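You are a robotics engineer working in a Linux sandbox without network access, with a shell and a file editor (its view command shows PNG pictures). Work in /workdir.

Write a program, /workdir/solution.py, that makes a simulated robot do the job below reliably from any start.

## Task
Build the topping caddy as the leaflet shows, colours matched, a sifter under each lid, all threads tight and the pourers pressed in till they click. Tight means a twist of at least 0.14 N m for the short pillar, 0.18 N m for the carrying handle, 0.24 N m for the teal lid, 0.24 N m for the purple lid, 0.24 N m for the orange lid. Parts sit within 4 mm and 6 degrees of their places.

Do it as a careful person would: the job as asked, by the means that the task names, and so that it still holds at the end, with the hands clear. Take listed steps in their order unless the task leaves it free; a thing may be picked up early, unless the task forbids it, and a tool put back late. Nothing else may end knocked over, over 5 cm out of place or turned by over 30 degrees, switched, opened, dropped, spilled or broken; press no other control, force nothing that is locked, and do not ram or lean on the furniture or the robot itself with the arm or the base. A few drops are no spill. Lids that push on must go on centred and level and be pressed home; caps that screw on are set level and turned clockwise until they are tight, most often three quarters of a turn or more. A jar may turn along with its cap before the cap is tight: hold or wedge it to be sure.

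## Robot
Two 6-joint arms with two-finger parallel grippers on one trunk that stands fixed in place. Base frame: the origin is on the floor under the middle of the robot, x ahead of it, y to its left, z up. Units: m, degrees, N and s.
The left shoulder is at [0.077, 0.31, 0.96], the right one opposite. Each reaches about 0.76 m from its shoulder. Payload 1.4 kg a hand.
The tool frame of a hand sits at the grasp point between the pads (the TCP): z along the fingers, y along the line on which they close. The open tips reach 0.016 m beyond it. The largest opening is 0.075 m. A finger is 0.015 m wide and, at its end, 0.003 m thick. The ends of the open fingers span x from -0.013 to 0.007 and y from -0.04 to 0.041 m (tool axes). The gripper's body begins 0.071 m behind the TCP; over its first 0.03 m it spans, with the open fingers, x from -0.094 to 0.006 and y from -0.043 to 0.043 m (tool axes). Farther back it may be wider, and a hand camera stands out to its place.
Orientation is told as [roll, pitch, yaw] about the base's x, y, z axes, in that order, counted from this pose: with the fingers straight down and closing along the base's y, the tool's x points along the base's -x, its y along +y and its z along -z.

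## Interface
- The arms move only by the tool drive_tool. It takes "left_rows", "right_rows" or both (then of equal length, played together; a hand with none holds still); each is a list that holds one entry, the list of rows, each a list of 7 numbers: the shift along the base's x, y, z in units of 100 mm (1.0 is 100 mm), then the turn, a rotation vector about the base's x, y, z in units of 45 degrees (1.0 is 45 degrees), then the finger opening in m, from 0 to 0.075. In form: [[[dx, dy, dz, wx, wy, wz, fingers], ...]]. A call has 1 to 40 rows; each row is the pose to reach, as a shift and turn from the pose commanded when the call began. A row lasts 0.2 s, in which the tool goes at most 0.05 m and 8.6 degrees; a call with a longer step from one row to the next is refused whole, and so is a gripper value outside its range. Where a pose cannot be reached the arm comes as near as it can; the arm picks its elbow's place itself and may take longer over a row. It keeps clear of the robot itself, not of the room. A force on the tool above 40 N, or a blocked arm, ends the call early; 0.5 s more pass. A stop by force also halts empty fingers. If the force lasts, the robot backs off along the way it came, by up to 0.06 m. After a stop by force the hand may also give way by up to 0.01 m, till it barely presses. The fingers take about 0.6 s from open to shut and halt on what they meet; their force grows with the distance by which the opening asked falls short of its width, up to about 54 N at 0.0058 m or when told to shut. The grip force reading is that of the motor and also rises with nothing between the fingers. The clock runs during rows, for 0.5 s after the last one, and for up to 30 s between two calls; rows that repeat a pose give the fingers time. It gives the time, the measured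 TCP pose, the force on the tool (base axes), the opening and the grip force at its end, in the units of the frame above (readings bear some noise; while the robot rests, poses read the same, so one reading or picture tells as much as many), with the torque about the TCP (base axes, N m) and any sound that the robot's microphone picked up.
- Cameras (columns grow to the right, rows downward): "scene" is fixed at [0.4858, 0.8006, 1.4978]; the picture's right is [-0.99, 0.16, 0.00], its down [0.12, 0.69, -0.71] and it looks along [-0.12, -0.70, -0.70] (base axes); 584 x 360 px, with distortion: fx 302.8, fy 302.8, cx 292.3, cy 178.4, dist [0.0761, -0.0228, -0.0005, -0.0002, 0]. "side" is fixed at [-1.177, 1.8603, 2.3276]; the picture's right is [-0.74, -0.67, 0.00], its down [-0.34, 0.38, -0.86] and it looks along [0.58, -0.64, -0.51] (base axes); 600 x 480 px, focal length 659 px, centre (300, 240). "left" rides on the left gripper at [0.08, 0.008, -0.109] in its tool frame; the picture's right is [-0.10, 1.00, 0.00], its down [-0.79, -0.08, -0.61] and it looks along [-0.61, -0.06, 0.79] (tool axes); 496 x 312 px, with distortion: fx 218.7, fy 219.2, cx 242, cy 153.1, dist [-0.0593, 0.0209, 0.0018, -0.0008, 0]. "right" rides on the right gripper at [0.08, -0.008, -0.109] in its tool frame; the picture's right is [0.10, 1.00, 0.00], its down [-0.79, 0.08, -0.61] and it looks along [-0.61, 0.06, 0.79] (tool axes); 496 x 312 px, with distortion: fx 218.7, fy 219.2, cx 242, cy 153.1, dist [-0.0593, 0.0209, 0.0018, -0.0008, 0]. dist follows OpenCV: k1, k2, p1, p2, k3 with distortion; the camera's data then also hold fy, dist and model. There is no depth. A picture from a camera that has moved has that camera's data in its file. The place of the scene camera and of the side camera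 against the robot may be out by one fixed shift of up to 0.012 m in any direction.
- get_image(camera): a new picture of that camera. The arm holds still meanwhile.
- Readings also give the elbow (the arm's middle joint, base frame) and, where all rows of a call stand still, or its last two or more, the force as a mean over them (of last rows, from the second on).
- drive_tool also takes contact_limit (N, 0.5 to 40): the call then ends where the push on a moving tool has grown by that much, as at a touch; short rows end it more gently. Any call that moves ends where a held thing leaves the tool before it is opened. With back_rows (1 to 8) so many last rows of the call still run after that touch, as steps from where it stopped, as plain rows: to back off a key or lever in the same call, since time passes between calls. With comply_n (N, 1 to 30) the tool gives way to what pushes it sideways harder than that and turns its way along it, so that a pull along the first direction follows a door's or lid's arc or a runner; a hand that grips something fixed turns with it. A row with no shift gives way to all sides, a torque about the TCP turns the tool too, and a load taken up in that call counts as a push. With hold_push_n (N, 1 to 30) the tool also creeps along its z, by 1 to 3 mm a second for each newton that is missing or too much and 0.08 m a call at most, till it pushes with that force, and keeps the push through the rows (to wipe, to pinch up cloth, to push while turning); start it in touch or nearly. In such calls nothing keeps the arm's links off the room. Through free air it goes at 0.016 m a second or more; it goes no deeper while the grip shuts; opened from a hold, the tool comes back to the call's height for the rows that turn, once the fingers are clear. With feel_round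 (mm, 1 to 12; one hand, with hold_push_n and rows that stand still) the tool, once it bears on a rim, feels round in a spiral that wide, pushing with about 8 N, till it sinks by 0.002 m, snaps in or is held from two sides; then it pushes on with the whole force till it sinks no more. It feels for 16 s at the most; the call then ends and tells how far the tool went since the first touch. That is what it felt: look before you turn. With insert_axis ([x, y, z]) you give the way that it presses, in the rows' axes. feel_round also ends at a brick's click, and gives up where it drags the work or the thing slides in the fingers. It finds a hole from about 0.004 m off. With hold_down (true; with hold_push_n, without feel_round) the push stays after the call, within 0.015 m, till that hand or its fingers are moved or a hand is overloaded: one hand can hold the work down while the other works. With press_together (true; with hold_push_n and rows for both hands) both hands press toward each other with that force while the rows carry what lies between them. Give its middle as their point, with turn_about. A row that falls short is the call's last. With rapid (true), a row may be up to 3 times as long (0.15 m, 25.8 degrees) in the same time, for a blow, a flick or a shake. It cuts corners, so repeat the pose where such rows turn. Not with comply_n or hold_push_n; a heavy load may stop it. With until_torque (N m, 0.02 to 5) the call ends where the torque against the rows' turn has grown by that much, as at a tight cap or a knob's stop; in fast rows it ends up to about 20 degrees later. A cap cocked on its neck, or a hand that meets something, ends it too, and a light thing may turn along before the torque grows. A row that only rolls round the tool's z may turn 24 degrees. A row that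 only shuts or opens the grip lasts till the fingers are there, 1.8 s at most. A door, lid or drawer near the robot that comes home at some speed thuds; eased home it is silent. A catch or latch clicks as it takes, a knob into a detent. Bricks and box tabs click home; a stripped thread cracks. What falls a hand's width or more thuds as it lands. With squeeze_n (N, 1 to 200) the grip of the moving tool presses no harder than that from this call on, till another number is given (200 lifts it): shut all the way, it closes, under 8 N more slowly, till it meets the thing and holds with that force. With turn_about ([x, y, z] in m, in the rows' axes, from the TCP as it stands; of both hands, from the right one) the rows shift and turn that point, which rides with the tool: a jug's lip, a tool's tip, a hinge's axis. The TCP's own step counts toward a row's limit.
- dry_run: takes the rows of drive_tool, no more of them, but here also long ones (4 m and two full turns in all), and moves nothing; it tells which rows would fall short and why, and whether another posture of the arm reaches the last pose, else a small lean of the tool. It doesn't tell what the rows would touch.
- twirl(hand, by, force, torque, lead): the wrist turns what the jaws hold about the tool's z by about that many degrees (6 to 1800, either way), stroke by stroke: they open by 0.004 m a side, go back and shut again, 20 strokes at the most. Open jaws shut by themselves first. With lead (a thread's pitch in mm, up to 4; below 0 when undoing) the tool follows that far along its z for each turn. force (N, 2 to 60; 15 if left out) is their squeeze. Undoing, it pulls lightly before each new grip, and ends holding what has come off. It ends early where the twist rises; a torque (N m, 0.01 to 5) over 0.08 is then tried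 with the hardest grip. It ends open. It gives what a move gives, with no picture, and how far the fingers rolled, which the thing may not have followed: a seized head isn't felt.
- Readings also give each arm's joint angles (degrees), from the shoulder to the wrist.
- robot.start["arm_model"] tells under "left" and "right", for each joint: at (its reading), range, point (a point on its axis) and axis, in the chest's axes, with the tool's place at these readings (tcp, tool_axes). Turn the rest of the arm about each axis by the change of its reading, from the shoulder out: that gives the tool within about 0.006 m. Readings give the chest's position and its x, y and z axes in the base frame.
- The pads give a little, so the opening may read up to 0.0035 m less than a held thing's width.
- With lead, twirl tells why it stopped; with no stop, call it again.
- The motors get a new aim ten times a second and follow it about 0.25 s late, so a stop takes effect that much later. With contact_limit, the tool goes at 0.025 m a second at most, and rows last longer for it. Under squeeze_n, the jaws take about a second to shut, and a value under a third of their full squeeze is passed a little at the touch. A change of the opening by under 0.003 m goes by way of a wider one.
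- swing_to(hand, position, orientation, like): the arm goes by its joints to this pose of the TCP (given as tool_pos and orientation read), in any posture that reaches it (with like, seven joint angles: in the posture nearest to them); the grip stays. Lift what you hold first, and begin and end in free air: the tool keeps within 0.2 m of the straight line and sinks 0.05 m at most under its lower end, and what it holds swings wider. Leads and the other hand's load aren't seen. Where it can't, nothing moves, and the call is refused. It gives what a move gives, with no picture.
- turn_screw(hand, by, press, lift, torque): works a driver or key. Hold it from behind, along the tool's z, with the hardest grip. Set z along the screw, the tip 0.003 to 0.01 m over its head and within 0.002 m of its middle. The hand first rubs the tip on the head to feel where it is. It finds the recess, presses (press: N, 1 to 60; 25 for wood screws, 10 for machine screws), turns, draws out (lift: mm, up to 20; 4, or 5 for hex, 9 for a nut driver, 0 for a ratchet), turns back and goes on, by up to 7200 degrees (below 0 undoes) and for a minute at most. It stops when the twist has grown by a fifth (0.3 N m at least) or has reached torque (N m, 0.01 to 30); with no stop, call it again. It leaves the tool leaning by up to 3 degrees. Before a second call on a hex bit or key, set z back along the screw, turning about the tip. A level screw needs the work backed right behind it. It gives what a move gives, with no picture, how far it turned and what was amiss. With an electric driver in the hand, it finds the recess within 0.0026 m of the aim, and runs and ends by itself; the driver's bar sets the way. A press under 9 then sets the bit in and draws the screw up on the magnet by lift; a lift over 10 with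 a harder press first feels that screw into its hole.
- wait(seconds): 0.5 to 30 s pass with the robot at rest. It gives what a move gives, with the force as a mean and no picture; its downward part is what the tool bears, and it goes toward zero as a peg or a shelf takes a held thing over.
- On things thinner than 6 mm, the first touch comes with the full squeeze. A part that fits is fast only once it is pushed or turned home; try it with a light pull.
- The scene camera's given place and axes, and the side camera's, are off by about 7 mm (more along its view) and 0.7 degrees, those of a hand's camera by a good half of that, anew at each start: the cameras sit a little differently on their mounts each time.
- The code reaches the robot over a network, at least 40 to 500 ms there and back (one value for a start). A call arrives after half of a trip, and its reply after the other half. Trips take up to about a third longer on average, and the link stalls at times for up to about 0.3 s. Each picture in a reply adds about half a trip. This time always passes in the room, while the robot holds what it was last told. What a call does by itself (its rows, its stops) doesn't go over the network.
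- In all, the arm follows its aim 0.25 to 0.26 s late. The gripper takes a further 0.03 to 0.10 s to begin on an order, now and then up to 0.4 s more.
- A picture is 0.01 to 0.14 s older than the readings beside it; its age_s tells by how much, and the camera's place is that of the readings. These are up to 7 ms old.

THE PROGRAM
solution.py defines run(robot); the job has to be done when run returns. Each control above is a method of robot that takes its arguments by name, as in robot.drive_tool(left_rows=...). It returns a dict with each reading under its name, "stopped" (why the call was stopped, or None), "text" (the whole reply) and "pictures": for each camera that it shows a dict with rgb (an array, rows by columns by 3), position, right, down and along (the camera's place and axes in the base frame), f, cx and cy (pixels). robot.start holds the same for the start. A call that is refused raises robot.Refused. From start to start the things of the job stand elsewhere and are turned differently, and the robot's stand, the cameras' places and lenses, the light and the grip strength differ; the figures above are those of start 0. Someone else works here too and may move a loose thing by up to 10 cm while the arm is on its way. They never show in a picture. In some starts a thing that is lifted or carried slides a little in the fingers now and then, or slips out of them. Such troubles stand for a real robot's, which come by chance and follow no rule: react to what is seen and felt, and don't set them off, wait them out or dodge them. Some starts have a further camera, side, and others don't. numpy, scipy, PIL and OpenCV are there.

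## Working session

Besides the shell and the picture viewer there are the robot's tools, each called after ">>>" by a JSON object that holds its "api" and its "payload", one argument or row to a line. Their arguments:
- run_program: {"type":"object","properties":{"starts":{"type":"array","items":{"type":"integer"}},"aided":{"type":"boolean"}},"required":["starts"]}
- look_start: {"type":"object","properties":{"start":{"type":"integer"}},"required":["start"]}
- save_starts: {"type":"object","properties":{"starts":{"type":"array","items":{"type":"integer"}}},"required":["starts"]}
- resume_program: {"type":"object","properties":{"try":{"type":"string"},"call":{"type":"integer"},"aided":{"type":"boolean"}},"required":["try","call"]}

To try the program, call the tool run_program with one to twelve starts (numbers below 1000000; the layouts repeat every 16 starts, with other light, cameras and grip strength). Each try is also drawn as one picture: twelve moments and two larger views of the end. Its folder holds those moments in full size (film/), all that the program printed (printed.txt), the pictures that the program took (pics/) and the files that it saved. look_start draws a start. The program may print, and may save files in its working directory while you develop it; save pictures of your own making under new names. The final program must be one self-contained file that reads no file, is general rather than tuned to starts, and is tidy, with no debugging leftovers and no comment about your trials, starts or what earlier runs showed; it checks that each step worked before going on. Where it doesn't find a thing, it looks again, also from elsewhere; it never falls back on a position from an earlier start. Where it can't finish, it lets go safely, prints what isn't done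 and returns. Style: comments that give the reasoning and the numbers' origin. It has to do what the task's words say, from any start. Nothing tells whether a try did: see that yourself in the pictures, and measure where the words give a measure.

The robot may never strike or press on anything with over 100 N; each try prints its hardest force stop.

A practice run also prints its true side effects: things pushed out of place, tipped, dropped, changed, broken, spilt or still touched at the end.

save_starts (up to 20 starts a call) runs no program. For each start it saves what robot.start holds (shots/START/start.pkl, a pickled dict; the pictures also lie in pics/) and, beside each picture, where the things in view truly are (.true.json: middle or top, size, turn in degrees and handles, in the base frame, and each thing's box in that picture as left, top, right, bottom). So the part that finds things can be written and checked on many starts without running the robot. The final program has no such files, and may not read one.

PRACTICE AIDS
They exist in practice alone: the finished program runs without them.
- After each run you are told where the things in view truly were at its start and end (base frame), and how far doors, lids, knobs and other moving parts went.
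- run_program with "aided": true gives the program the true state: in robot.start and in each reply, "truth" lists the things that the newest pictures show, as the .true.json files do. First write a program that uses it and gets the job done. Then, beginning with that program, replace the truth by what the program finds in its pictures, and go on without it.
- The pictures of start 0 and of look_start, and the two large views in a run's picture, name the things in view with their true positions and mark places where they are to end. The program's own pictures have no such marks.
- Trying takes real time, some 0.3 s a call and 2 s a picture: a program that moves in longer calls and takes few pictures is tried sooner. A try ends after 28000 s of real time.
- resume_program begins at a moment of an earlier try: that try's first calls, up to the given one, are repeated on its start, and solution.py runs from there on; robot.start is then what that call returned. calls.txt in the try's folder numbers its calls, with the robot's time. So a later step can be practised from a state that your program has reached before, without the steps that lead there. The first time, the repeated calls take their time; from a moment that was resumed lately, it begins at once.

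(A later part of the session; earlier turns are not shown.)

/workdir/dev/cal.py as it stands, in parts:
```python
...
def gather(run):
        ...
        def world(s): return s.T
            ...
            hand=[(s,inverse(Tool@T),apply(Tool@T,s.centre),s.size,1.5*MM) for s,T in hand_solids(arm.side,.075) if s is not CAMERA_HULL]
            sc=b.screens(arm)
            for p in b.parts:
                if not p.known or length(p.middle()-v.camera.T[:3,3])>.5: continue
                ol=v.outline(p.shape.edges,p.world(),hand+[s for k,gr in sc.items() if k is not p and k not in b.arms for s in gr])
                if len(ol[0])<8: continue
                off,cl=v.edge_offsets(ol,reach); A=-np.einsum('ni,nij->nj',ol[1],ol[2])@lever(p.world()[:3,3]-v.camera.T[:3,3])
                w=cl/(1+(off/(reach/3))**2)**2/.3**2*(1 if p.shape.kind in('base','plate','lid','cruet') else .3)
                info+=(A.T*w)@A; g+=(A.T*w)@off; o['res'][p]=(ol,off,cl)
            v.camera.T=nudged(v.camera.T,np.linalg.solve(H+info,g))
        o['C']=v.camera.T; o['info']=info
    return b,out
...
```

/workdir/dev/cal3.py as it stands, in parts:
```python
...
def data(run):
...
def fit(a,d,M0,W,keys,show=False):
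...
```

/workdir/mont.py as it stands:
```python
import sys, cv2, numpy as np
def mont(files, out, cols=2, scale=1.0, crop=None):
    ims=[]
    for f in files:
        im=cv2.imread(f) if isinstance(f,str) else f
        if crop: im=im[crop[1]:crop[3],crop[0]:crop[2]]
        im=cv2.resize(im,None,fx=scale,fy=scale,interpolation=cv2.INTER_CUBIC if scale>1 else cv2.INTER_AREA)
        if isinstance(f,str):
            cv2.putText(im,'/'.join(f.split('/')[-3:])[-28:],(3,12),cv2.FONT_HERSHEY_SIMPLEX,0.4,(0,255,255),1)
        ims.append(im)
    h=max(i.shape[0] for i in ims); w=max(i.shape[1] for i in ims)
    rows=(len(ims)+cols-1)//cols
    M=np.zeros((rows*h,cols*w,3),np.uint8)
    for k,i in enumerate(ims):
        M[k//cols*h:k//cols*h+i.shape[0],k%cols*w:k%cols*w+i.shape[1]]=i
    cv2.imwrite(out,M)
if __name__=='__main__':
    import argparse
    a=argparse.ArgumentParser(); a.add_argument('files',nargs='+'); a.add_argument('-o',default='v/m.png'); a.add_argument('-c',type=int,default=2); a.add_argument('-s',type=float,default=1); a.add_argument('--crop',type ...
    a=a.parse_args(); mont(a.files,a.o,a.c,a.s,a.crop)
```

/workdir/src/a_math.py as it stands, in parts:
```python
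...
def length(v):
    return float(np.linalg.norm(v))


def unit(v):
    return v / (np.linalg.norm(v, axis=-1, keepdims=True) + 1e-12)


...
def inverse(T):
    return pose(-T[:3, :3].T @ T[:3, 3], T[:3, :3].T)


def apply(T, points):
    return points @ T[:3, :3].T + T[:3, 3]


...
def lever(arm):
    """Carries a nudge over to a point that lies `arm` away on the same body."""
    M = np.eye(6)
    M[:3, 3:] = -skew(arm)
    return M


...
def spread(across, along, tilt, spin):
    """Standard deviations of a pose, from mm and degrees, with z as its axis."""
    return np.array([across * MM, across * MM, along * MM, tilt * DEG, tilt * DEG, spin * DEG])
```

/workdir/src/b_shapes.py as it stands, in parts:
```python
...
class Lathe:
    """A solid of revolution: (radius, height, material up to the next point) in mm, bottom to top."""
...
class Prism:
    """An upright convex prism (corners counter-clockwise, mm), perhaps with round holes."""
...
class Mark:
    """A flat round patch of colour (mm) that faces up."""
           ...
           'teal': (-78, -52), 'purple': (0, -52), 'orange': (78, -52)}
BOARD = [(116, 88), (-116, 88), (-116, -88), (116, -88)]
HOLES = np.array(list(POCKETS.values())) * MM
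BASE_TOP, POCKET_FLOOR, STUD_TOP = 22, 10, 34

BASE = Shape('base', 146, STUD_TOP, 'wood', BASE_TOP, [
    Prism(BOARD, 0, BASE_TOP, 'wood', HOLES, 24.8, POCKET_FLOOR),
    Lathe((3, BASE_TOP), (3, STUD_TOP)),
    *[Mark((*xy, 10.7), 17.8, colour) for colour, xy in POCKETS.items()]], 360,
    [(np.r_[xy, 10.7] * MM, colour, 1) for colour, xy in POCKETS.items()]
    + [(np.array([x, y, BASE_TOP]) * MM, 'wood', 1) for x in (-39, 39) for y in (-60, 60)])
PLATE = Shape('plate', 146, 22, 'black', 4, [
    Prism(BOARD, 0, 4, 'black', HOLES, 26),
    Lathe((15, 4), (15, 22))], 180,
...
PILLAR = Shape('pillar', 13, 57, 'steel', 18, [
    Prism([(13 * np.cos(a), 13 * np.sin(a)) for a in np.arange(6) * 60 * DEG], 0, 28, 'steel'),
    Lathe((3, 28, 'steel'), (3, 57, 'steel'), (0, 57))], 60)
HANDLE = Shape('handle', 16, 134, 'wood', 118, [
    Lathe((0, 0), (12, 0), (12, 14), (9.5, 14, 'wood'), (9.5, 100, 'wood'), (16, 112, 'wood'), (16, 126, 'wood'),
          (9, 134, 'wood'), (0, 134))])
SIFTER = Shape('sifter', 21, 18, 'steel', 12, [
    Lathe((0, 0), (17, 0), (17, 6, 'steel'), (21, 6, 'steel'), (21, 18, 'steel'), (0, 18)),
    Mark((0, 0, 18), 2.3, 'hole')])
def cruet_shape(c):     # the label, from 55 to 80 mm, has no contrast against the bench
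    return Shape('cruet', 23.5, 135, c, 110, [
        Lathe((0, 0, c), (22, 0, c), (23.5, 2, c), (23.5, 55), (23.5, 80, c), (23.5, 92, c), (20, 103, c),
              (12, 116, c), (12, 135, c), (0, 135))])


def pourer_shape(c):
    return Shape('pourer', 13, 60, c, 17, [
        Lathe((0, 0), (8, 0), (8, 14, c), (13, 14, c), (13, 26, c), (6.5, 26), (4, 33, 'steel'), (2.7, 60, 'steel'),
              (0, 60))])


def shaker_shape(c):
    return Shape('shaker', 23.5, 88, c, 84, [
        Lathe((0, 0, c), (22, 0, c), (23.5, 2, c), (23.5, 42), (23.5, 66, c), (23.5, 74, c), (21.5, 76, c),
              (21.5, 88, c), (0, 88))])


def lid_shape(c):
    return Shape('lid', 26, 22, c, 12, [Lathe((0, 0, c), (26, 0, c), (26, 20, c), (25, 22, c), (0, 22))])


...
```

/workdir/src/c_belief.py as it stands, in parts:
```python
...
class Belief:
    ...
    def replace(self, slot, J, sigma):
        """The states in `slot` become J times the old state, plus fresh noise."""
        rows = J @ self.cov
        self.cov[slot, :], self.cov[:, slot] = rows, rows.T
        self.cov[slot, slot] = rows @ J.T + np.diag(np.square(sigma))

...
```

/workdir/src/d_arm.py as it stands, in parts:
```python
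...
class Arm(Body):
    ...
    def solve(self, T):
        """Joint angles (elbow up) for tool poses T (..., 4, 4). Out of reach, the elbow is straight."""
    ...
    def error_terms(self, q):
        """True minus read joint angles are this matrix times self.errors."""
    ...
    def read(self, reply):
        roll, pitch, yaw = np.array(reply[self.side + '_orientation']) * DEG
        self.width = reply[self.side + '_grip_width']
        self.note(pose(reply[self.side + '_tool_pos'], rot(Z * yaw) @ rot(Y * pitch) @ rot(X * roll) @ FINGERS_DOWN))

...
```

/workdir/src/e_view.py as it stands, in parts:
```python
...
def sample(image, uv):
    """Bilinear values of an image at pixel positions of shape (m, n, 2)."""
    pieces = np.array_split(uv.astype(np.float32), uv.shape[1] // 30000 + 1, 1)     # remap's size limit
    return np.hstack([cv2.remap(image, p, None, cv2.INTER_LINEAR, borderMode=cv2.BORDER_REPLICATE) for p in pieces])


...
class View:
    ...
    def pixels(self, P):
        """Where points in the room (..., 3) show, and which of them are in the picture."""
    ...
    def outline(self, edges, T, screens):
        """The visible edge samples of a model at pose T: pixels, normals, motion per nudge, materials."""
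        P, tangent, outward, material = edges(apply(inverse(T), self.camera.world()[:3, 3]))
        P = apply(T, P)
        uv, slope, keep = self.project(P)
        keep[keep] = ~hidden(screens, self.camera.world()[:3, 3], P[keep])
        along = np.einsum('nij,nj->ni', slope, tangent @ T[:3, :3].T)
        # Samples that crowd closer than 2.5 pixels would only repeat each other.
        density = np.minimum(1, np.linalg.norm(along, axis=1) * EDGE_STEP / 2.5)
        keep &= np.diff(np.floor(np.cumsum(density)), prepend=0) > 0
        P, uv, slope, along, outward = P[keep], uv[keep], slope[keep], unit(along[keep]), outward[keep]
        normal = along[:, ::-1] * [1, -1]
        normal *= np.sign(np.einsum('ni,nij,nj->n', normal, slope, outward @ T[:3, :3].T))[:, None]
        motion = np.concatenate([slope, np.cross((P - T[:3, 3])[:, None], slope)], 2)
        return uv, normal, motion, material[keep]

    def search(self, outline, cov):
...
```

```bash
cd /workdir; python3 - <<'E'
s=open('src/e_view.py').read()
s=s.replace('''        return uv, normal, motion, material[keep]
''','''        self.points = apply(inverse(T), P), tangent[keep]  # DEV
        return uv, normal, motion, material[keep]
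''')
open('src/e_view.py','w').write(s)
s=open('dev/cal.py').read()
s=s.replace("o['res'][p]=(ol,off,cl)","o['res'][p]=(ol,off,cl); o.setdefault('pts',{})[p]=v.points")
open('dev/cal.py','w').write(s)
E
cd dev; cat > cal4.py <<'E'
# linear bundle adjustment of the parts' sizes
from lib import *
import cal, scipy.sparse as sp, scipy.sparse.linalg as sla
keys={}; prior=[]; I=[];Jc=[];V=[];Y_=[];W=[]
def col(k,s):
    if k not in keys: keys[k]=len(keys); prior.append(s)
    return keys[k]
cnt={}
for run in('006_start0','006_start3','006_start7'):
    b,out=cal.gather(run)
    for o in out:
        if np.linalg.eigvalsh(o['info'])[0]<1e4: continue
        for p,(ol,off,cl) in o['res'].items():
            if (np.abs(off)<1.5).mean()<.6: continue
            P,tg=o['pts'][p]; A=np.einsum('ni,nij->nj',ol[1],ol[2]); Al=A[:,:3]@p.world()[:3,:3]; Ac=-A@lever(p.world()[:3,3]-o['C'][:3,3]); k=p.shape.kind
            for n in np.flatnonzero(cl>.15):
                e=[(col((run,o['i'],j),spread(5,5,1,1)[j]),Ac[n,j]) for j in range(6)]+[(col((run,o['i'],'sw'),.15),1.)]
                e+=[(col((run,p.name,j),(1 if k=='lid' else .3)*MM if j<2 else .3*DEG),A[n,j]) for j in(0,1,5)]
                x,y,z=P[n]/MM; rad=unit(P[n]*[1,1,0]); flat=abs(tg[n,2])<.01; g=[]
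                if k in('base','plate'):
                    h=HOLES[np.argmin(np.linalg.norm(HOLES-P[n,:2],axis=1))]; d=np.r_[P[n,:2]-h,0]
                    if length(d)<.028: g=[((k,'hole r',round(z)),Al[n]@unit(d)),((k,'z',round(z)),Al[n,2]),((k,'hx'),Al[n,0]*np.sign(h[0])),((k,'hy'),Al[n,1]*np.sign(h[1]))]
                    else: g=[((k,'X'),Al[n,0]*np.sign(x)),((k,'Y'),Al[n,1]*np.sign(y))]+([((k,'edge z',round(z)),Al[n,2])] if flat else [])
                elif flat: g=[((k,'rim r',round(z),round(np.hypot(x,y)) if k!='pillar' else 0),Al[n]@rad),((k,'rim z',round(z),round(np.hypot(x,y)) if k!='pillar' else 0),Al[n,2])]
                else: g=[((k,'side',int(z//6*6+3)),Al[n]@rad)]
                for kk,v in g: e.append((col(kk,1.5*MM),v)); cnt[kk]=cnt.get(kk,0)+1
                for c,v in e: I.append(len(Y_)); Jc.append(c); V.append(v)
                Y_.append(off[n]); W.append(cl[n])
A=sp.csr_matrix((V,(I,Jc))); Y_=np.array(Y_); W=np.array(W); prior=np.array(prior); A=A@sp.diags(prior); x=np.zeros(len(prior))
for it in range(8):
    w=W/(1+((Y_-A@x)/(1 if it<3 else .6))**2)**2/.5**2; H=(A.T@sp.diags(w)@A).toarray()+np.eye(len(x)); x=np.linalg.solve(H,A.T@(w*Y_))
sd=np.sqrt(np.diag(np.linalg.inv(H)))*prior; x*=prior; last=None
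for k in sorted(cnt,key=lambda k:(k[0],k[1][:3],k[2:],k[1])):
    if cnt[k]>25:
        if k[0]!=last: print('\n',k[0],end=': '); last=k[0]
        print(*k[1:],'%+.2f(%.2f)'%(x[keys[k]]/MM,sd[keys[k]]/MM),end='; ')
print('\nswell',np.mean([x[i] for k,i in keys.items() if k[-1]=='sw']),np.std([x[i] for k,i in keys.items() if k[-1]=='sw']))
E
time python3 cal4.py
```

```text
 base: X -0.25(0.04); Y -0.20(0.03); edge z 22 +0.73(0.09); hole r 11 +0.14(0.02); hole r 22 +0.07(0.01); hx +0.07(0.02); hy +0.07(0.02); z 11 +0.51(0.09); z 22 +0.76(0.09); 
 cruet: rim r 0 22 -0.22(0.14); rim z 0 22 +0.51(0.15); rim r 2 23 -1.00(0.12); rim z 2 23 -1.12(0.26); rim r 2 24 -1.01(0.11); rim z 2 24 -1.10(0.25); rim r 92 23 -0.58(0.13); rim z 92 23 -0.10(0.77); rim r 92 24 -0.63(0.12); rim z 92 24 +0.05(0.64); rim r 103 20 -0.61(0.33); rim z 103 20 -0.98(0.69); rim r 135 12 -0.86(0.07); rim z 135 12 -0.36(0.09); side 3 -1.04(0.06); side 9 -1.09(0.05); side 15 -1.04(0.05); side 21 -0.97(0.04); side 27 -0.93(0.04); side 33 -0.84(0.04); side 39 -0.81(0.04); side 45 -0.76(0.04); side 51 -0.67(0.04); side 81 -0.54(0.04); side 87 -0.53(0.03); side 93 -0.43(0.04); side 99 -0.10(0.05); side 105 -1.09(0.06); side 111 -0.96(0.06); side 117 -0.16(0.04); side 123 -0.38(0.03); side 129 -0.36(0.03); side 135 -0.36(0.04); 
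 handle: rim r 112 16 -0.22(0.17); rim z 112 16 -2.08(0.58); rim r 126 16 -0.56(0.14); rim z 126 16 +0.24(0.31); rim r 134 9 -1.41(0.28); rim z 134 9 -0.15(0.15); side 15 +0.27(0.10); side 21 +0.59(0.07); side 27 +0.56(0.06); side 33 +0.44(0.04); side 39 +0.32(0.04); side 45 +0.19(0.04); side 51 +0.09(0.04); side 57 -0.04(0.04); side 63 -0.17(0.04); side 69 -0.28(0.04); side 75 -0.39(0.04); side 81 -0.49(0.04); side 87 -0.62(0.04); side 93 -0.67(0.05); side 99 +1.08(0.10); side 105 +1.54(0.09); side 111 -0.16(0.09); side 117 -0.22(0.06); side 123 -0.20(0.06); side 129 +0.08(0.13); 
 lid: rim r 0 26 -0.14(0.04); rim z 0 26 +0.38(0.10); rim r 20 26 +0.04(0.05); rim z 20 26 +1.04(0.20); rim r 22 25 +0.38(0.06); rim z 22 25 -0.06(0.10); side 3 -0.25(0.05); side 9 -0.30(0.04); side 15 -0.13(0.04); side 21 +0.32(0.06); 
 pillar: rim r 0 0 +0.93(0.14); rim z 0 0 +0.90(0.18); rim r 28 0 -0.11(0.20); rim z 28 0 -1.39(0.27); rim r 57 0 -0.89(0.17); rim z 57 0 +0.12(0.18); side 3 +0.06(0.11); side 9 -0.22(0.09); side 15 -0.19(0.10); side 21 -0.23(0.09); side 27 -0.21(0.08); side 33 -0.15(0.05); side 39 -0.12(0.05); side 45 -0.10(0.05); side 51 -0.25(0.06); side 57 -0.18(0.10); 
 plate: X +0.07(0.07); Y +0.14(0.08); edge z 0 +0.00(0.12); edge z 4 +0.26(0.13); hole r 0 -0.57(0.04); hole r 4 -0.45(0.04); hx +0.08(0.04); hy +0.11(0.03); z 0 +0.18(0.12); z 4 +0.19(0.12); 
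 pourer: rim r 26 13 -0.41(0.05); rim z 26 13 +1.07(0.10); rim r 60 3 -0.93(0.09); rim z 60 3 +0.08(0.12); side 15 -0.43(0.04); side 21 -0.41(0.03); side 27 -0.28(0.05); side 33 +0.47(0.04); side 39 +0.33(0.03); side 45 +0.23(0.03); side 51 +0.13(0.02); side 57 +0.06(0.03); 
 shaker: rim r 0 22 +0.11(0.20); rim z 0 22 +0.55(0.21); rim r 2 23 -0.35(0.13); rim z 2 23 -0.56(0.28); rim r 2 24 -0.52(0.11); rim z 2 24 -0.73(0.26); rim r 74 23 -0.25(0.08); rim z 74 23 +2.02(0.24); rim r 74 24 -0.22(0.07); rim z 74 24 +1.76(0.22); rim r 88 21 -0.22(0.05); rim z 88 21 -0.43(0.11); rim r 88 22 -0.21(0.05); rim z 88 22 -0.48(0.11); side 3 -0.78(0.08); side 9 -0.88(0.06); side 15 -0.92(0.06); side 21 -0.88(0.06); side 27 -0.78(0.06); side 33 -0.73(0.05); side 39 -0.52(0.06); side 69 -0.48(0.04); side 75 -0.27(0.05); side 81 +0.21(0.04); side 87 +0.17(0.04); 
 sifter: rim r 6 21 -0.30(0.08); rim z 6 21 +1.95(0.13); rim r 18 2 -0.33(0.06); rim z 18 2 -0.03(0.13); rim r 18 21 -0.45(0.07); rim z 18 21 -0.51(0.13); side 9 -0.02(0.09); side 15 -0.00(0.07); 
swell 0.05080538100994533 0.04939142147755954
real	0m42.347s
user	0m38.408s
sys	0m2.018s
```

```bash
cd /workdir; python3 - <<'E'
s=open('src/b_shapes.py').read()
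def rep(a,b):
    global s
    assert a in s,a
    s=s.replace(a,b)
rep("BOARD = [(116, 88), (-116, 88), (-116, -88), (116, -88)]","BOARD = np.array([(116, 88), (-116, 88), (-116, -88), (116, -88)])")
rep("= 22, 10, 34","= 22.7, 10.7, 34")
rep("Prism(BOARD, 0, BASE_TOP, 'wood', HOLES, 24.8,","Prism(BOARD * 0.998, 0, BASE_TOP, 'wood', HOLES, 24.9,")
rep("Mark((*xy, 10.7), 17.8, colour)","Mark((*xy, 11.2), 17.9, colour)")
rep("np.r_[xy, 10.7]","np.r_[xy, 11.2]")
rep("HOLES, 26)","HOLES, 25.5)")
rep("Prism([(13 * np.cos(a), 13 * np.sin(a)) for a in np.arange(6) * 60 * DEG], 0, 28, 'steel')","Prism([(12.8 * np.cos(a), 12.8 * np.sin(a)) for a in np.arange(6) * 60 * DEG], 0, 26.6, 'steel')")
rep("Lathe((3, 28, 'steel'), (3, 57, 'steel'), (0, 57))","Lathe((2.9, 26.6, 'steel'), (2.9, 56, 'steel'), (2, 57, 'steel'), (0, 57))")
rep("(9.5, 14, 'wood'), (9.5, 100, 'wood'), (16, 112, 'wood'), (16, 126, 'wood'),\n          (9, 134, 'wood')","(10.3, 14, 'wood'), (8.7, 97, 'wood'), (15.8, 110, 'wood'), (15.8, 125.5, 'wood'),\n          (7.6, 134, 'wood')")
rep("(17, 6, 'steel'), (21, 6, 'steel'), (21, 18, 'steel'), (0, 18))","(17, 8, 'steel'), (21, 8, 'steel'), (21, 16.7, 'steel'), (20, 18, 'steel'), (0, 18))")
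rep("(22, 0, c), (23.5, 2, c), (23.5, 55), (23.5, 80, c), (23.5, 92, c), (20, 103, c),\n              (12, 116, c), (12, 135, c), (0, 135))","(21.4, 0, c), (22.4, 1, c), (22.8, 55), (23, 80, c), (23, 93, c), (19.5, 102, c),\n              (11.7, 115, c), (11.6, 134.7, c), (0, 134.7))")
rep("(13, 14, c), (13, 26, c), (6.5, 26), (4, 33, 'steel'), (2.7, 60, 'steel'),\n              (0, 60))","(12.6, 14, c), (12.6, 27, c), (7, 27), (4.5, 33, 'steel'), (2.7, 59),\n              (0, 59))")
rep("(22, 0, c), (23.5, 2, c), (23.5, 42), (23.5, 66, c), (23.5, 74, c), (21.5, 76, c),\n              (21.5, 88, c), (0, 88))","(21.6, 0, c), (22.6, 1, c), (22.8, 42), (23, 66, c), (23, 76, c), (21.7, 77.5, c),\n              (21.6, 87.4, c), (0, 87.4))")
rep("(26, 0, c), (26, 20, c), (25, 22, c), (0, 22))","(25.7, 0, c), (25.9, 21, c), (25.4, 22, c), (0, 22))")
open('src/b_shapes.py','w').write(s)
E
cd dev; rm -f ../v/*.png; python3 cal4.py;  cat > cal5.py <<'E'
from lib import *
import cal
ims=[]
for run in('006_start0','006_start3','006_start7'):
    b,out=cal.gather(run)
    for p in b.sifters:
        c=[o for o in out if p in o['res'] and len(o['res'][p][1])>40]
        for o in sorted(c,key=lambda o:-len(o['res'][p][1]))[:2]:
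            g=np.mgrid[-25:25:.2,-25:25:.2][::-1].transpose(1,2,0)*MM; P=apply(p.world(),np.dstack([g,np.full(g.shape[:2],.018)]))
            im=sample(o['view'].rgb,o['view'].pixels(P)[0]); ims.append(np.clip(im[...,::-1]*240,0,255).astype(np.uint8))
            v=im.mean(2); d=cv2.GaussianBlur(v,(0,0),16)/cv2.GaussianBlur(v,(0,0),5); m=(d==cv2.dilate(d,np.ones((15,15))))&(d>1.15)&(np.linalg.norm(g,axis=2)<.016)
            Q=g[m]/MM
            if len(Q)==6:
                c=Q[np.argmin(np.linalg.norm(Q,axis=1))]; Q=Q-c; Q=Q[np.linalg.norm(Q,axis=1)>1]; a=np.degrees(np.arctan2(Q[:,1],Q[:,0]))%360
                print(c.round(1),np.sort(a).round(),np.linalg.norm(Q,axis=1)[np.argsort(a)].round(1))
mont(ims,'../v/a.png',6,1)
E
python3 cal5.py
```

```text
 base: X -0.11(0.04); Y -0.11(0.03); edge z 23 +0.23(0.08); hole r 11 +0.03(0.02); hole r 23 -0.04(0.01); hx +0.01(0.02); hy +0.02(0.02); z 11 +0.21(0.08); z 23 +0.26(0.07); 
 cruet: rim r 0 21 -0.13(0.21); rim z 0 21 -0.15(0.16); rim r 1 22 +0.20(0.07); rim z 1 22 -0.15(0.14); rim r 93 23 -0.33(0.09); rim z 93 23 -0.09(0.40); rim r 102 19 -0.27(0.56); rim z 102 19 -0.62(1.12); rim r 102 20 -0.46(0.54); rim z 102 20 -0.12(1.05); rim r 135 12 -0.48(0.07); rim z 135 12 -0.64(0.09); side 3 -0.06(0.06); side 9 -0.09(0.05); side 15 -0.11(0.05); side 21 -0.11(0.04); side 27 -0.08(0.04); side 33 -0.05(0.04); side 39 -0.05(0.04); side 45 -0.05(0.04); side 51 -0.02(0.04); side 57 +0.08(0.10); side 81 -0.09(0.04); side 87 -0.08(0.03); side 93 -0.10(0.04); side 99 +0.03(0.05); side 105 -0.55(0.06); side 111 -0.34(0.06); side 117 +0.07(0.03); side 123 -0.06(0.03); side 129 -0.00(0.03); side 135 +0.01(0.06); 
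 handle: rim r 110 16 -0.10(0.11); rim z 110 16 -1.25(0.36); rim r 125 16 -0.45(0.19); rim z 125 16 +0.52(0.37); rim r 126 16 -0.47(0.15); rim z 126 16 +0.54(0.30); rim r 134 8 -0.73(0.27); rim z 134 8 -0.65(0.14); side 15 -0.10(0.12); side 21 -0.08(0.07); side 27 +0.04(0.06); side 33 -0.00(0.05); side 39 -0.03(0.04); side 45 -0.03(0.04); side 51 -0.03(0.04); side 57 -0.04(0.04); side 63 -0.05(0.04); side 69 -0.05(0.04); side 75 -0.03(0.04); side 81 -0.02(0.04); side 87 -0.01(0.04); side 93 +0.00(0.04); side 99 +0.95(0.07); side 105 +0.89(0.07); side 111 -0.10(0.06); side 117 -0.07(0.05); side 123 -0.05(0.05); side 129 +0.40(0.12); 
 lid: rim r 0 26 +0.07(0.04); rim z 0 26 +0.13(0.09); rim r 21 26 +0.06(0.05); rim z 21 26 +0.02(0.19); rim r 22 25 -0.01(0.06); rim z 22 25 -0.25(0.09); side 3 -0.03(0.05); side 9 -0.16(0.04); side 15 -0.05(0.04); side 21 +0.05(0.04); 
 pillar: rim r 0 0 +1.15(0.14); rim z 0 0 +0.85(0.17); rim r 27 0 +0.16(0.13); rim z 27 0 -0.89(0.14); rim r 56 0 -0.22(0.26); rim z 56 0 -0.28(0.58); rim r 57 0 +0.27(0.35); rim z 57 0 -0.22(0.21); side 3 +0.17(0.12); side 9 -0.06(0.10); side 15 -0.18(0.10); side 21 -0.15(0.09); side 27 -0.09(0.06); side 33 -0.04(0.04); side 39 -0.02(0.04); side 45 -0.02(0.04); side 51 -0.14(0.05); side 57 -0.13(0.07); 
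 plate: X -0.02(0.07); Y +0.03(0.08); edge z 0 -0.17(0.11); edge z 4 +0.00(0.12); hole r 0 -0.08(0.04); hole r 4 +0.03(0.04); hx +0.01(0.04); hy +0.03(0.03); z 0 -0.06(0.10); z 4 -0.01(0.10); 
 pourer: rim r 27 13 -0.08(0.05); rim z 27 13 -0.04(0.09); side 15 -0.06(0.04); side 21 -0.01(0.03); side 27 +0.08(0.05); side 33 +0.01(0.04); side 39 -0.03(0.03); side 45 -0.01(0.03); side 51 +0.01(0.02); side 57 +0.03(0.03); 
 shaker: rim r 0 22 -0.33(0.34); rim z 0 22 -0.22(0.27); rim r 1 23 +0.50(0.07); rim z 1 23 +0.34(0.15); rim r 76 23 +0.27(0.06); rim z 76 23 -0.01(0.20); rim r 87 22 -0.32(0.04); rim z 87 22 -0.23(0.09); side 3 +0.03(0.07); side 9 -0.08(0.06); side 15 -0.12(0.06); side 21 -0.14(0.06); side 27 -0.06(0.05); side 33 +0.04(0.05); side 39 +0.14(0.06); side 69 -0.02(0.04); side 75 +0.23(0.04); side 81 +0.08(0.04); side 87 +0.02(0.03); 
 sifter: rim r 8 21 -0.25(0.08); rim z 8 21 -0.04(0.12); rim r 17 21 -0.16(0.09); rim z 17 21 +0.24(0.23); rim r 18 2 -0.33(0.05); rim z 18 2 -0.18(0.12); rim r 18 20 +0.24(0.17); rim z 18 20 -0.43(0.16); side 9 -0.07(0.10); side 15 -0.03(0.07); 
swell 0.05053812939233444 0.05130264113364432
[-0.8  0.4] [  0.  59. 120. 180. 303.] [9.8 9.6 9.5 9.4 9.5]
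[0.8 0.2] [  1.  61. 120. 179. 299.] [9.6 9.4 9.5 9.6 9.4]
[-0.2  0.6] [  0.  58. 120. 180. 300.] [9.6 9.2 9.5 9.6 9.2]
[ 0.2 -0.2] [  0.  61. 121. 180. 299.] [9.4 9.4 9.6 9.6 9.4]
[ 0.  -0.2] [  0.  61. 120. 180. 299.] [9.2 9.4 9.5 9.6 9.4]
[ 0.  -0.2] [  0.  60. 120. 179. 300.] [9.6 9.7 9.7 9.4 9.7]
[-0.4  0. ] [  1.  60. 119. 181. 300.] [9.4 9.7 9.6 9.4 9.5]
[0.2 0. ] [  0.  59. 120. 181. 300.] [9.6 9.6 9.5 9.4 9.7]
[ 0.  -0.2] [ 59. 120. 180. 300. 359.] [9.3 9.2 9.4 9.7 9.6]
[0.  0.4] [  0.  59. 120. 181. 298.] [9.6 9.3 9.2 9.6 9.8]
[-0.4  0.2] [  1.  59. 120. 179. 301.] [9.8 9.3 9.5 9.4 9.3]
[-0.2 -0.6] [  1.  60. 120. 180. 301.] [9.6 9.7 9.7 9.6 9.3]
[-0.4  0.6] [  0.  59. 121. 181. 302.] [9.6 9.3 9.6 9.4 9.7]
[-0.8  0.4] [  0.  61. 119. 180. 302.] [9.4 9.4 9.6 9.4 9.4]
[-0.4 -0.2] [  2.  61. 120. 179. 300.] [9.6 9.8 9.7 9.4 9.5]
```

View /workdir/v/a.png

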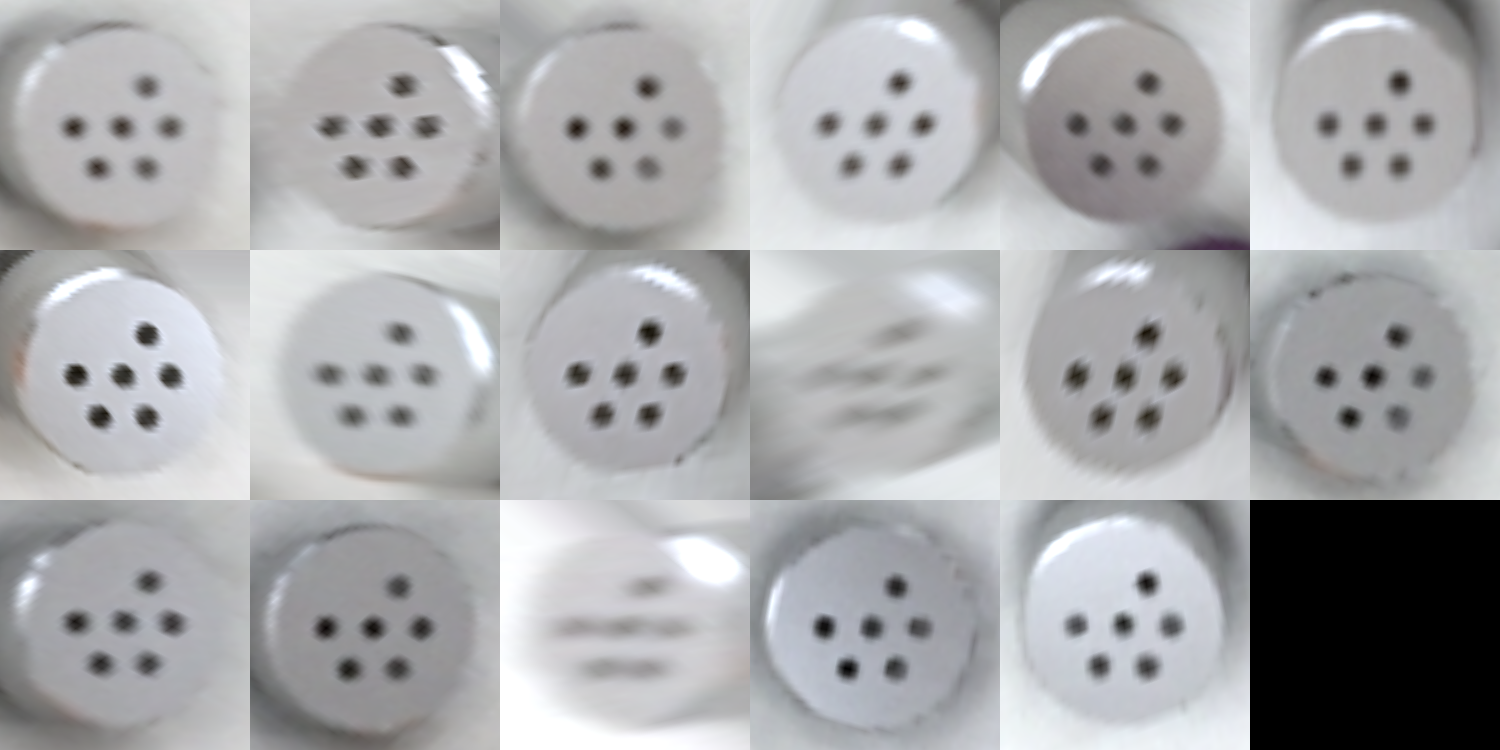

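```bash
cd /workdir; python3 - <<'E'
s=open('src/b_shapes.py').read()
def rep(a,b):
    global s
    assert a in s,a
    s=s.replace(a,b)
rep("= 22.7, 10.7, 34","= 23, 11, 34")
rep("11.2)","11.4)"); rep("11.2]","11.4]")
rep("0, 26.6, 'steel')","0, 26, 'steel')"); rep("(2.9, 26.6,","(2.9, 26,")
rep("(8.7, 97, 'wood'), (15.8, 110, 'wood')","(8.7, 95, 'wood'), (15.7, 108.5, 'wood')"); rep("(15.8, 125.5,","(15.7, 126,"); rep("(7.6, 134, 'wood'), (0, 134)","(7.6, 133.4, 'wood'), (0, 133.4)")
rep("(11.7, 115, c), (11.6, 134.7, c), (0, 134.7))","(11.6, 114.5, c), (11.6, 133.5, c), (11, 134.3, c), (0, 134.3))")
rep("(21.6, 87.4, c), (0, 87.4))","(21.6, 86.5, c), (21, 87.4, c), (0, 87.4))")
open('src/b_shapes.py','w').write(s)
E
cd dev; python3 cal.py; python3 - <<'E'
from cal3 import *
DD=[(run,x) for run in('006_start0','006_start3','006_start7') for x in data(run)]
for keys in (['off','bt','grav','play'],['off','bt','br','grav','play'],['off','bt','br','grav','play','scale']):
    R=[fit(*x,keys) for run,x in DD]; print(keys,np.array([r[2] for r in R]))
    if len(keys)>4:
        for (run,x),r in zip(DD,R): print('  ',run[-1],x[0].side[0],{k:(v*(1e3 if k in('bt','len','tool') else 100 if k=='scale' else 1/DEG)).round(2).tolist() for k,v in r[0].items()},(r[1]*[1e3,1e3,1e3,57,57,57]).round(1),np.median(np.abs(r[3]),0)*1.48*[1e3,1e3,1e3,57,57,57])
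for j in range(6):
    L=np.array([(d[4][j]/DEG,d[3][j],np.diag(x[0].error_terms(d[0])[:,6:12])[j]) for run,x in DD for d in x[1]])
    A=np.c_[L[:,1],L[:,2],np.ones(len(L))]; c=np.linalg.lstsq(A,L[:,0])[0]; print(j,c,L[:,0].std().round(3),(L[:,0]-A@c).std().round(3))
E
```

```text
['off', 'bt', 'grav', 'play'] [2.553 2.132 1.407 3.3   1.425 1.411]
['off', 'bt', 'br', 'grav', 'play'] [0.942 1.569 0.931 0.895 0.767 0.874]
   0 l {'off': [0.49, 0.16, -0.05, 3.43, 1.75, 0.65], 'bt': [13.03, -0.66, -4.43], 'br': [0.03, -0.98, -0.05], 'grav': [0.0, 0.06, 0.0, 0.36, 1.04, 0.0], 'play': [-0.12, -0.02, 0.01, 0.01, -0.06, -0.04]} [ 0.5 -0.2 -0.1 -0.1 -0.3 -0.1] [0.227 0.403 0.384 0.057 0.067 0.062]
   0 r {'off': [0.47, -0.09, -0.25, -4.08, 1.2, -2.56], 'bt': [-17.88, 0.86, -0.84], 'br': [0.25, -0.86, 0.05], 'grav': [-0.0, 0.07, 0.03, 0.48, 0.32, 0.0], 'play': [-0.13, -0.01, -0.01, 0.02, -0.06, -0.02]} [-0.2  0.1 -0.1 -0.   0.  -0.1] [0.622 0.793 0.59  0.088 0.13  0.077]
   3 l {'off': [0.42, -0.22, 0.08, -2.06, 1.27, 0.12], 'bt': [-7.87, -0.27, 0.25], 'br': [0.02, -0.42, -0.05], 'grav': [0.0, 0.05, 0.01, 0.08, 0.26, -0.0], 'play': [-0.12, -0.09, -0.09, -0.03, -0.07, -0.05]} [-0.1 -0.1  0.1 -0.  -0.1 -0. ] [0.436 0.315 0.431 0.041 0.042 0.04 ]
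   3 r {'off': [-0.71, 0.39, 0.57, -0.57, -2.68, 1.94], 'bt': [-0.6, -3.91, -0.15], 'br': [-0.1, -1.23, -0.08], 'grav': [-0.0, 0.05, -0.02, 0.27, 0.5, -0.0], 'play': [-0.11, -0.02, -0.03, -0.06, -0.05, -0.02]} [ 0.1  0.1  0.1  0.  -0.2  0. ] [0.297 0.198 0.442 0.082 0.104 0.077]
   7 l {'off': [-0.1, -0.12, 0.35, -0.63, -0.5, 0.64], 'bt': [-0.29, 1.69, -0.72], 'br': [-0.03, -0.67, 0.01], 'grav': [-0.0, 0.04, 0.03, 0.3, 0.78, -0.0], 'play': [-0.13, -0.02, -0.0, -0.01, -0.03, -0.04]} [-0.2  0.   0.2 -0.  -0.  -0. ] [0.414 0.341 0.331 0.069 0.054 0.056]
   7 r {'off': [-0.31, -0.1, 0.19, 0.48, -0.84, 2.79], 'bt': [2.82, -1.57, -0.26], 'br': [-0.1, -0.48, -0.03], 'grav': [-0.0, 0.03, 0.02, 0.38, 0.65, 0.0], 'play': [-0.11, -0.0, 0.0, -0.03, -0.04, -0.04]} [-0.1 -0.5  0.5 -0.2 -0.1 -0.1] [0.39  0.227 0.433 0.06  0.059 0.036]
['off', 'bt', 'br', 'grav', 'play', 'scale'] [0.81  1.31  1.012 0.828 0.727 0.915]
   0 l {'off': [0.49, 0.67, 0.17, 3.18, 1.76, 0.67], 'bt': [13.46, -0.73, -3.46], 'br': [0.03, -0.96, -0.05], 'grav': [-0.0, -0.0, 0.01, 0.53, 0.4, -0.0], 'play': [-0.11, -0.02, 0.01, 0.01, -0.05, -0.04], 'scale': [0.09, 0.56, -0.17, 0.11, -0.61, 0.08]} [ 0.6 -0.2  0.  -0.1 -0.4 -0.1] [0.155 0.35  0.335 0.038 0.061 0.07 ]
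   0 r {'off': [0.5, 1.41, 0.12, -4.67, 1.28, -2.57], 'bt': [-18.43, 0.9, 1.96], 'br': [0.31, -0.86, 0.06], 'grav': [-0.0, -0.06, -0.01, 0.91, -1.26, -0.0], 'play': [-0.12, -0.01, -0.0, 0.01, -0.04, -0.01], 'scale': [-0.22, 0.97, -0.29, 0.52, -1.44, 0.06]} [-0.1 -0.1  0.2 -0.  -0.  -0.1] [0.655 0.825 0.576 0.083 0.171 0.085]
   3 l {'off': [0.42, -1.46, 1.2, -2.23, 1.3, 0.11], 'bt': [-8.06, -0.29, 0.84], 'br': [-0.01, -0.39, -0.05], 'grav': [-0.0, 0.19, -0.21, 0.36, -0.51, 0.0], 'play': [-0.11, -0.07, -0.07, -0.04, -0.07, -0.05], 'scale': [-0.03, -2.2, -0.22, 0.21, -0.68, 0.04]} [-0.1 -0.1  0.2 -0.  -0.1 -0. ] [0.403 0.299 0.409 0.033 0.086 0.041]
   3 r {'off': [-0.75, 0.27, 0.68, -0.58, -2.69, 1.94], 'bt': [-0.12, -3.73, -0.24], 'br': [-0.1, -1.23, -0.08], 'grav': [0.0, 0.05, -0.02, 0.35, -1.28, -0.0], 'play': [-0.11, -0.02, -0.04, -0.07, -0.04, -0.03], 'scale': [0.18, 0.05, 0.02, 0.08, -1.26, 0.04]} [ 0.2  0.2  0.2  0.  -0.2  0. ] [0.275 0.243 0.469 0.079 0.076 0.045]
   7 l {'off': [-0.11, -0.27, -0.33, -0.29, -0.5, 0.64], 'bt': [-0.68, 1.65, -1.83], 'br': [-0.02, -0.67, 0.01], 'grav': [0.0, 0.06, 0.1, 0.04, -1.09, -0.0], 'play': [-0.13, -0.02, -0.01, -0.01, -0.04, -0.05], 'scale': [-0.1, -0.04, 0.14, -0.27, -1.26, -0.04]} [-0.2  0.1  0.1 -0.   0.  -0. ] [0.307 0.222 0.163 0.056 0.059 0.056]
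   7 r {'off': [-0.29, 0.26, -0.01, 0.47, -0.82, 2.8], 'bt': [2.48, -1.67, -0.19], 'br': [-0.08, -0.48, -0.03], 'grav': [0.0, -0.0, 0.06, 0.27, -0.8, -0.0], 'play': [-0.1, -0.0, 0.0, -0.02, -0.03, -0.03], 'scale': [-0.13, 0.39, -0.01, -0.11, -0.94, -0.1]} [-0.2 -0.5  0.4 -0.2 -0.1 -0.1] [0.336 0.203 0.377 0.051 0.06  0.061]
0 [ 0.108  0.    -0.005] 0.166 0.129
1 [ 0.271  0.009 -0.044] 0.409 0.302
2 [ 0.162 -0.075  0.305] 0.553 0.525
3 [ 0.123 -0.155  0.071] 0.374 0.35
4 [ 0.135 -0.672  0.009] 0.249 0.168
5 [0.156 0.    0.007] 0.236 0.181
```

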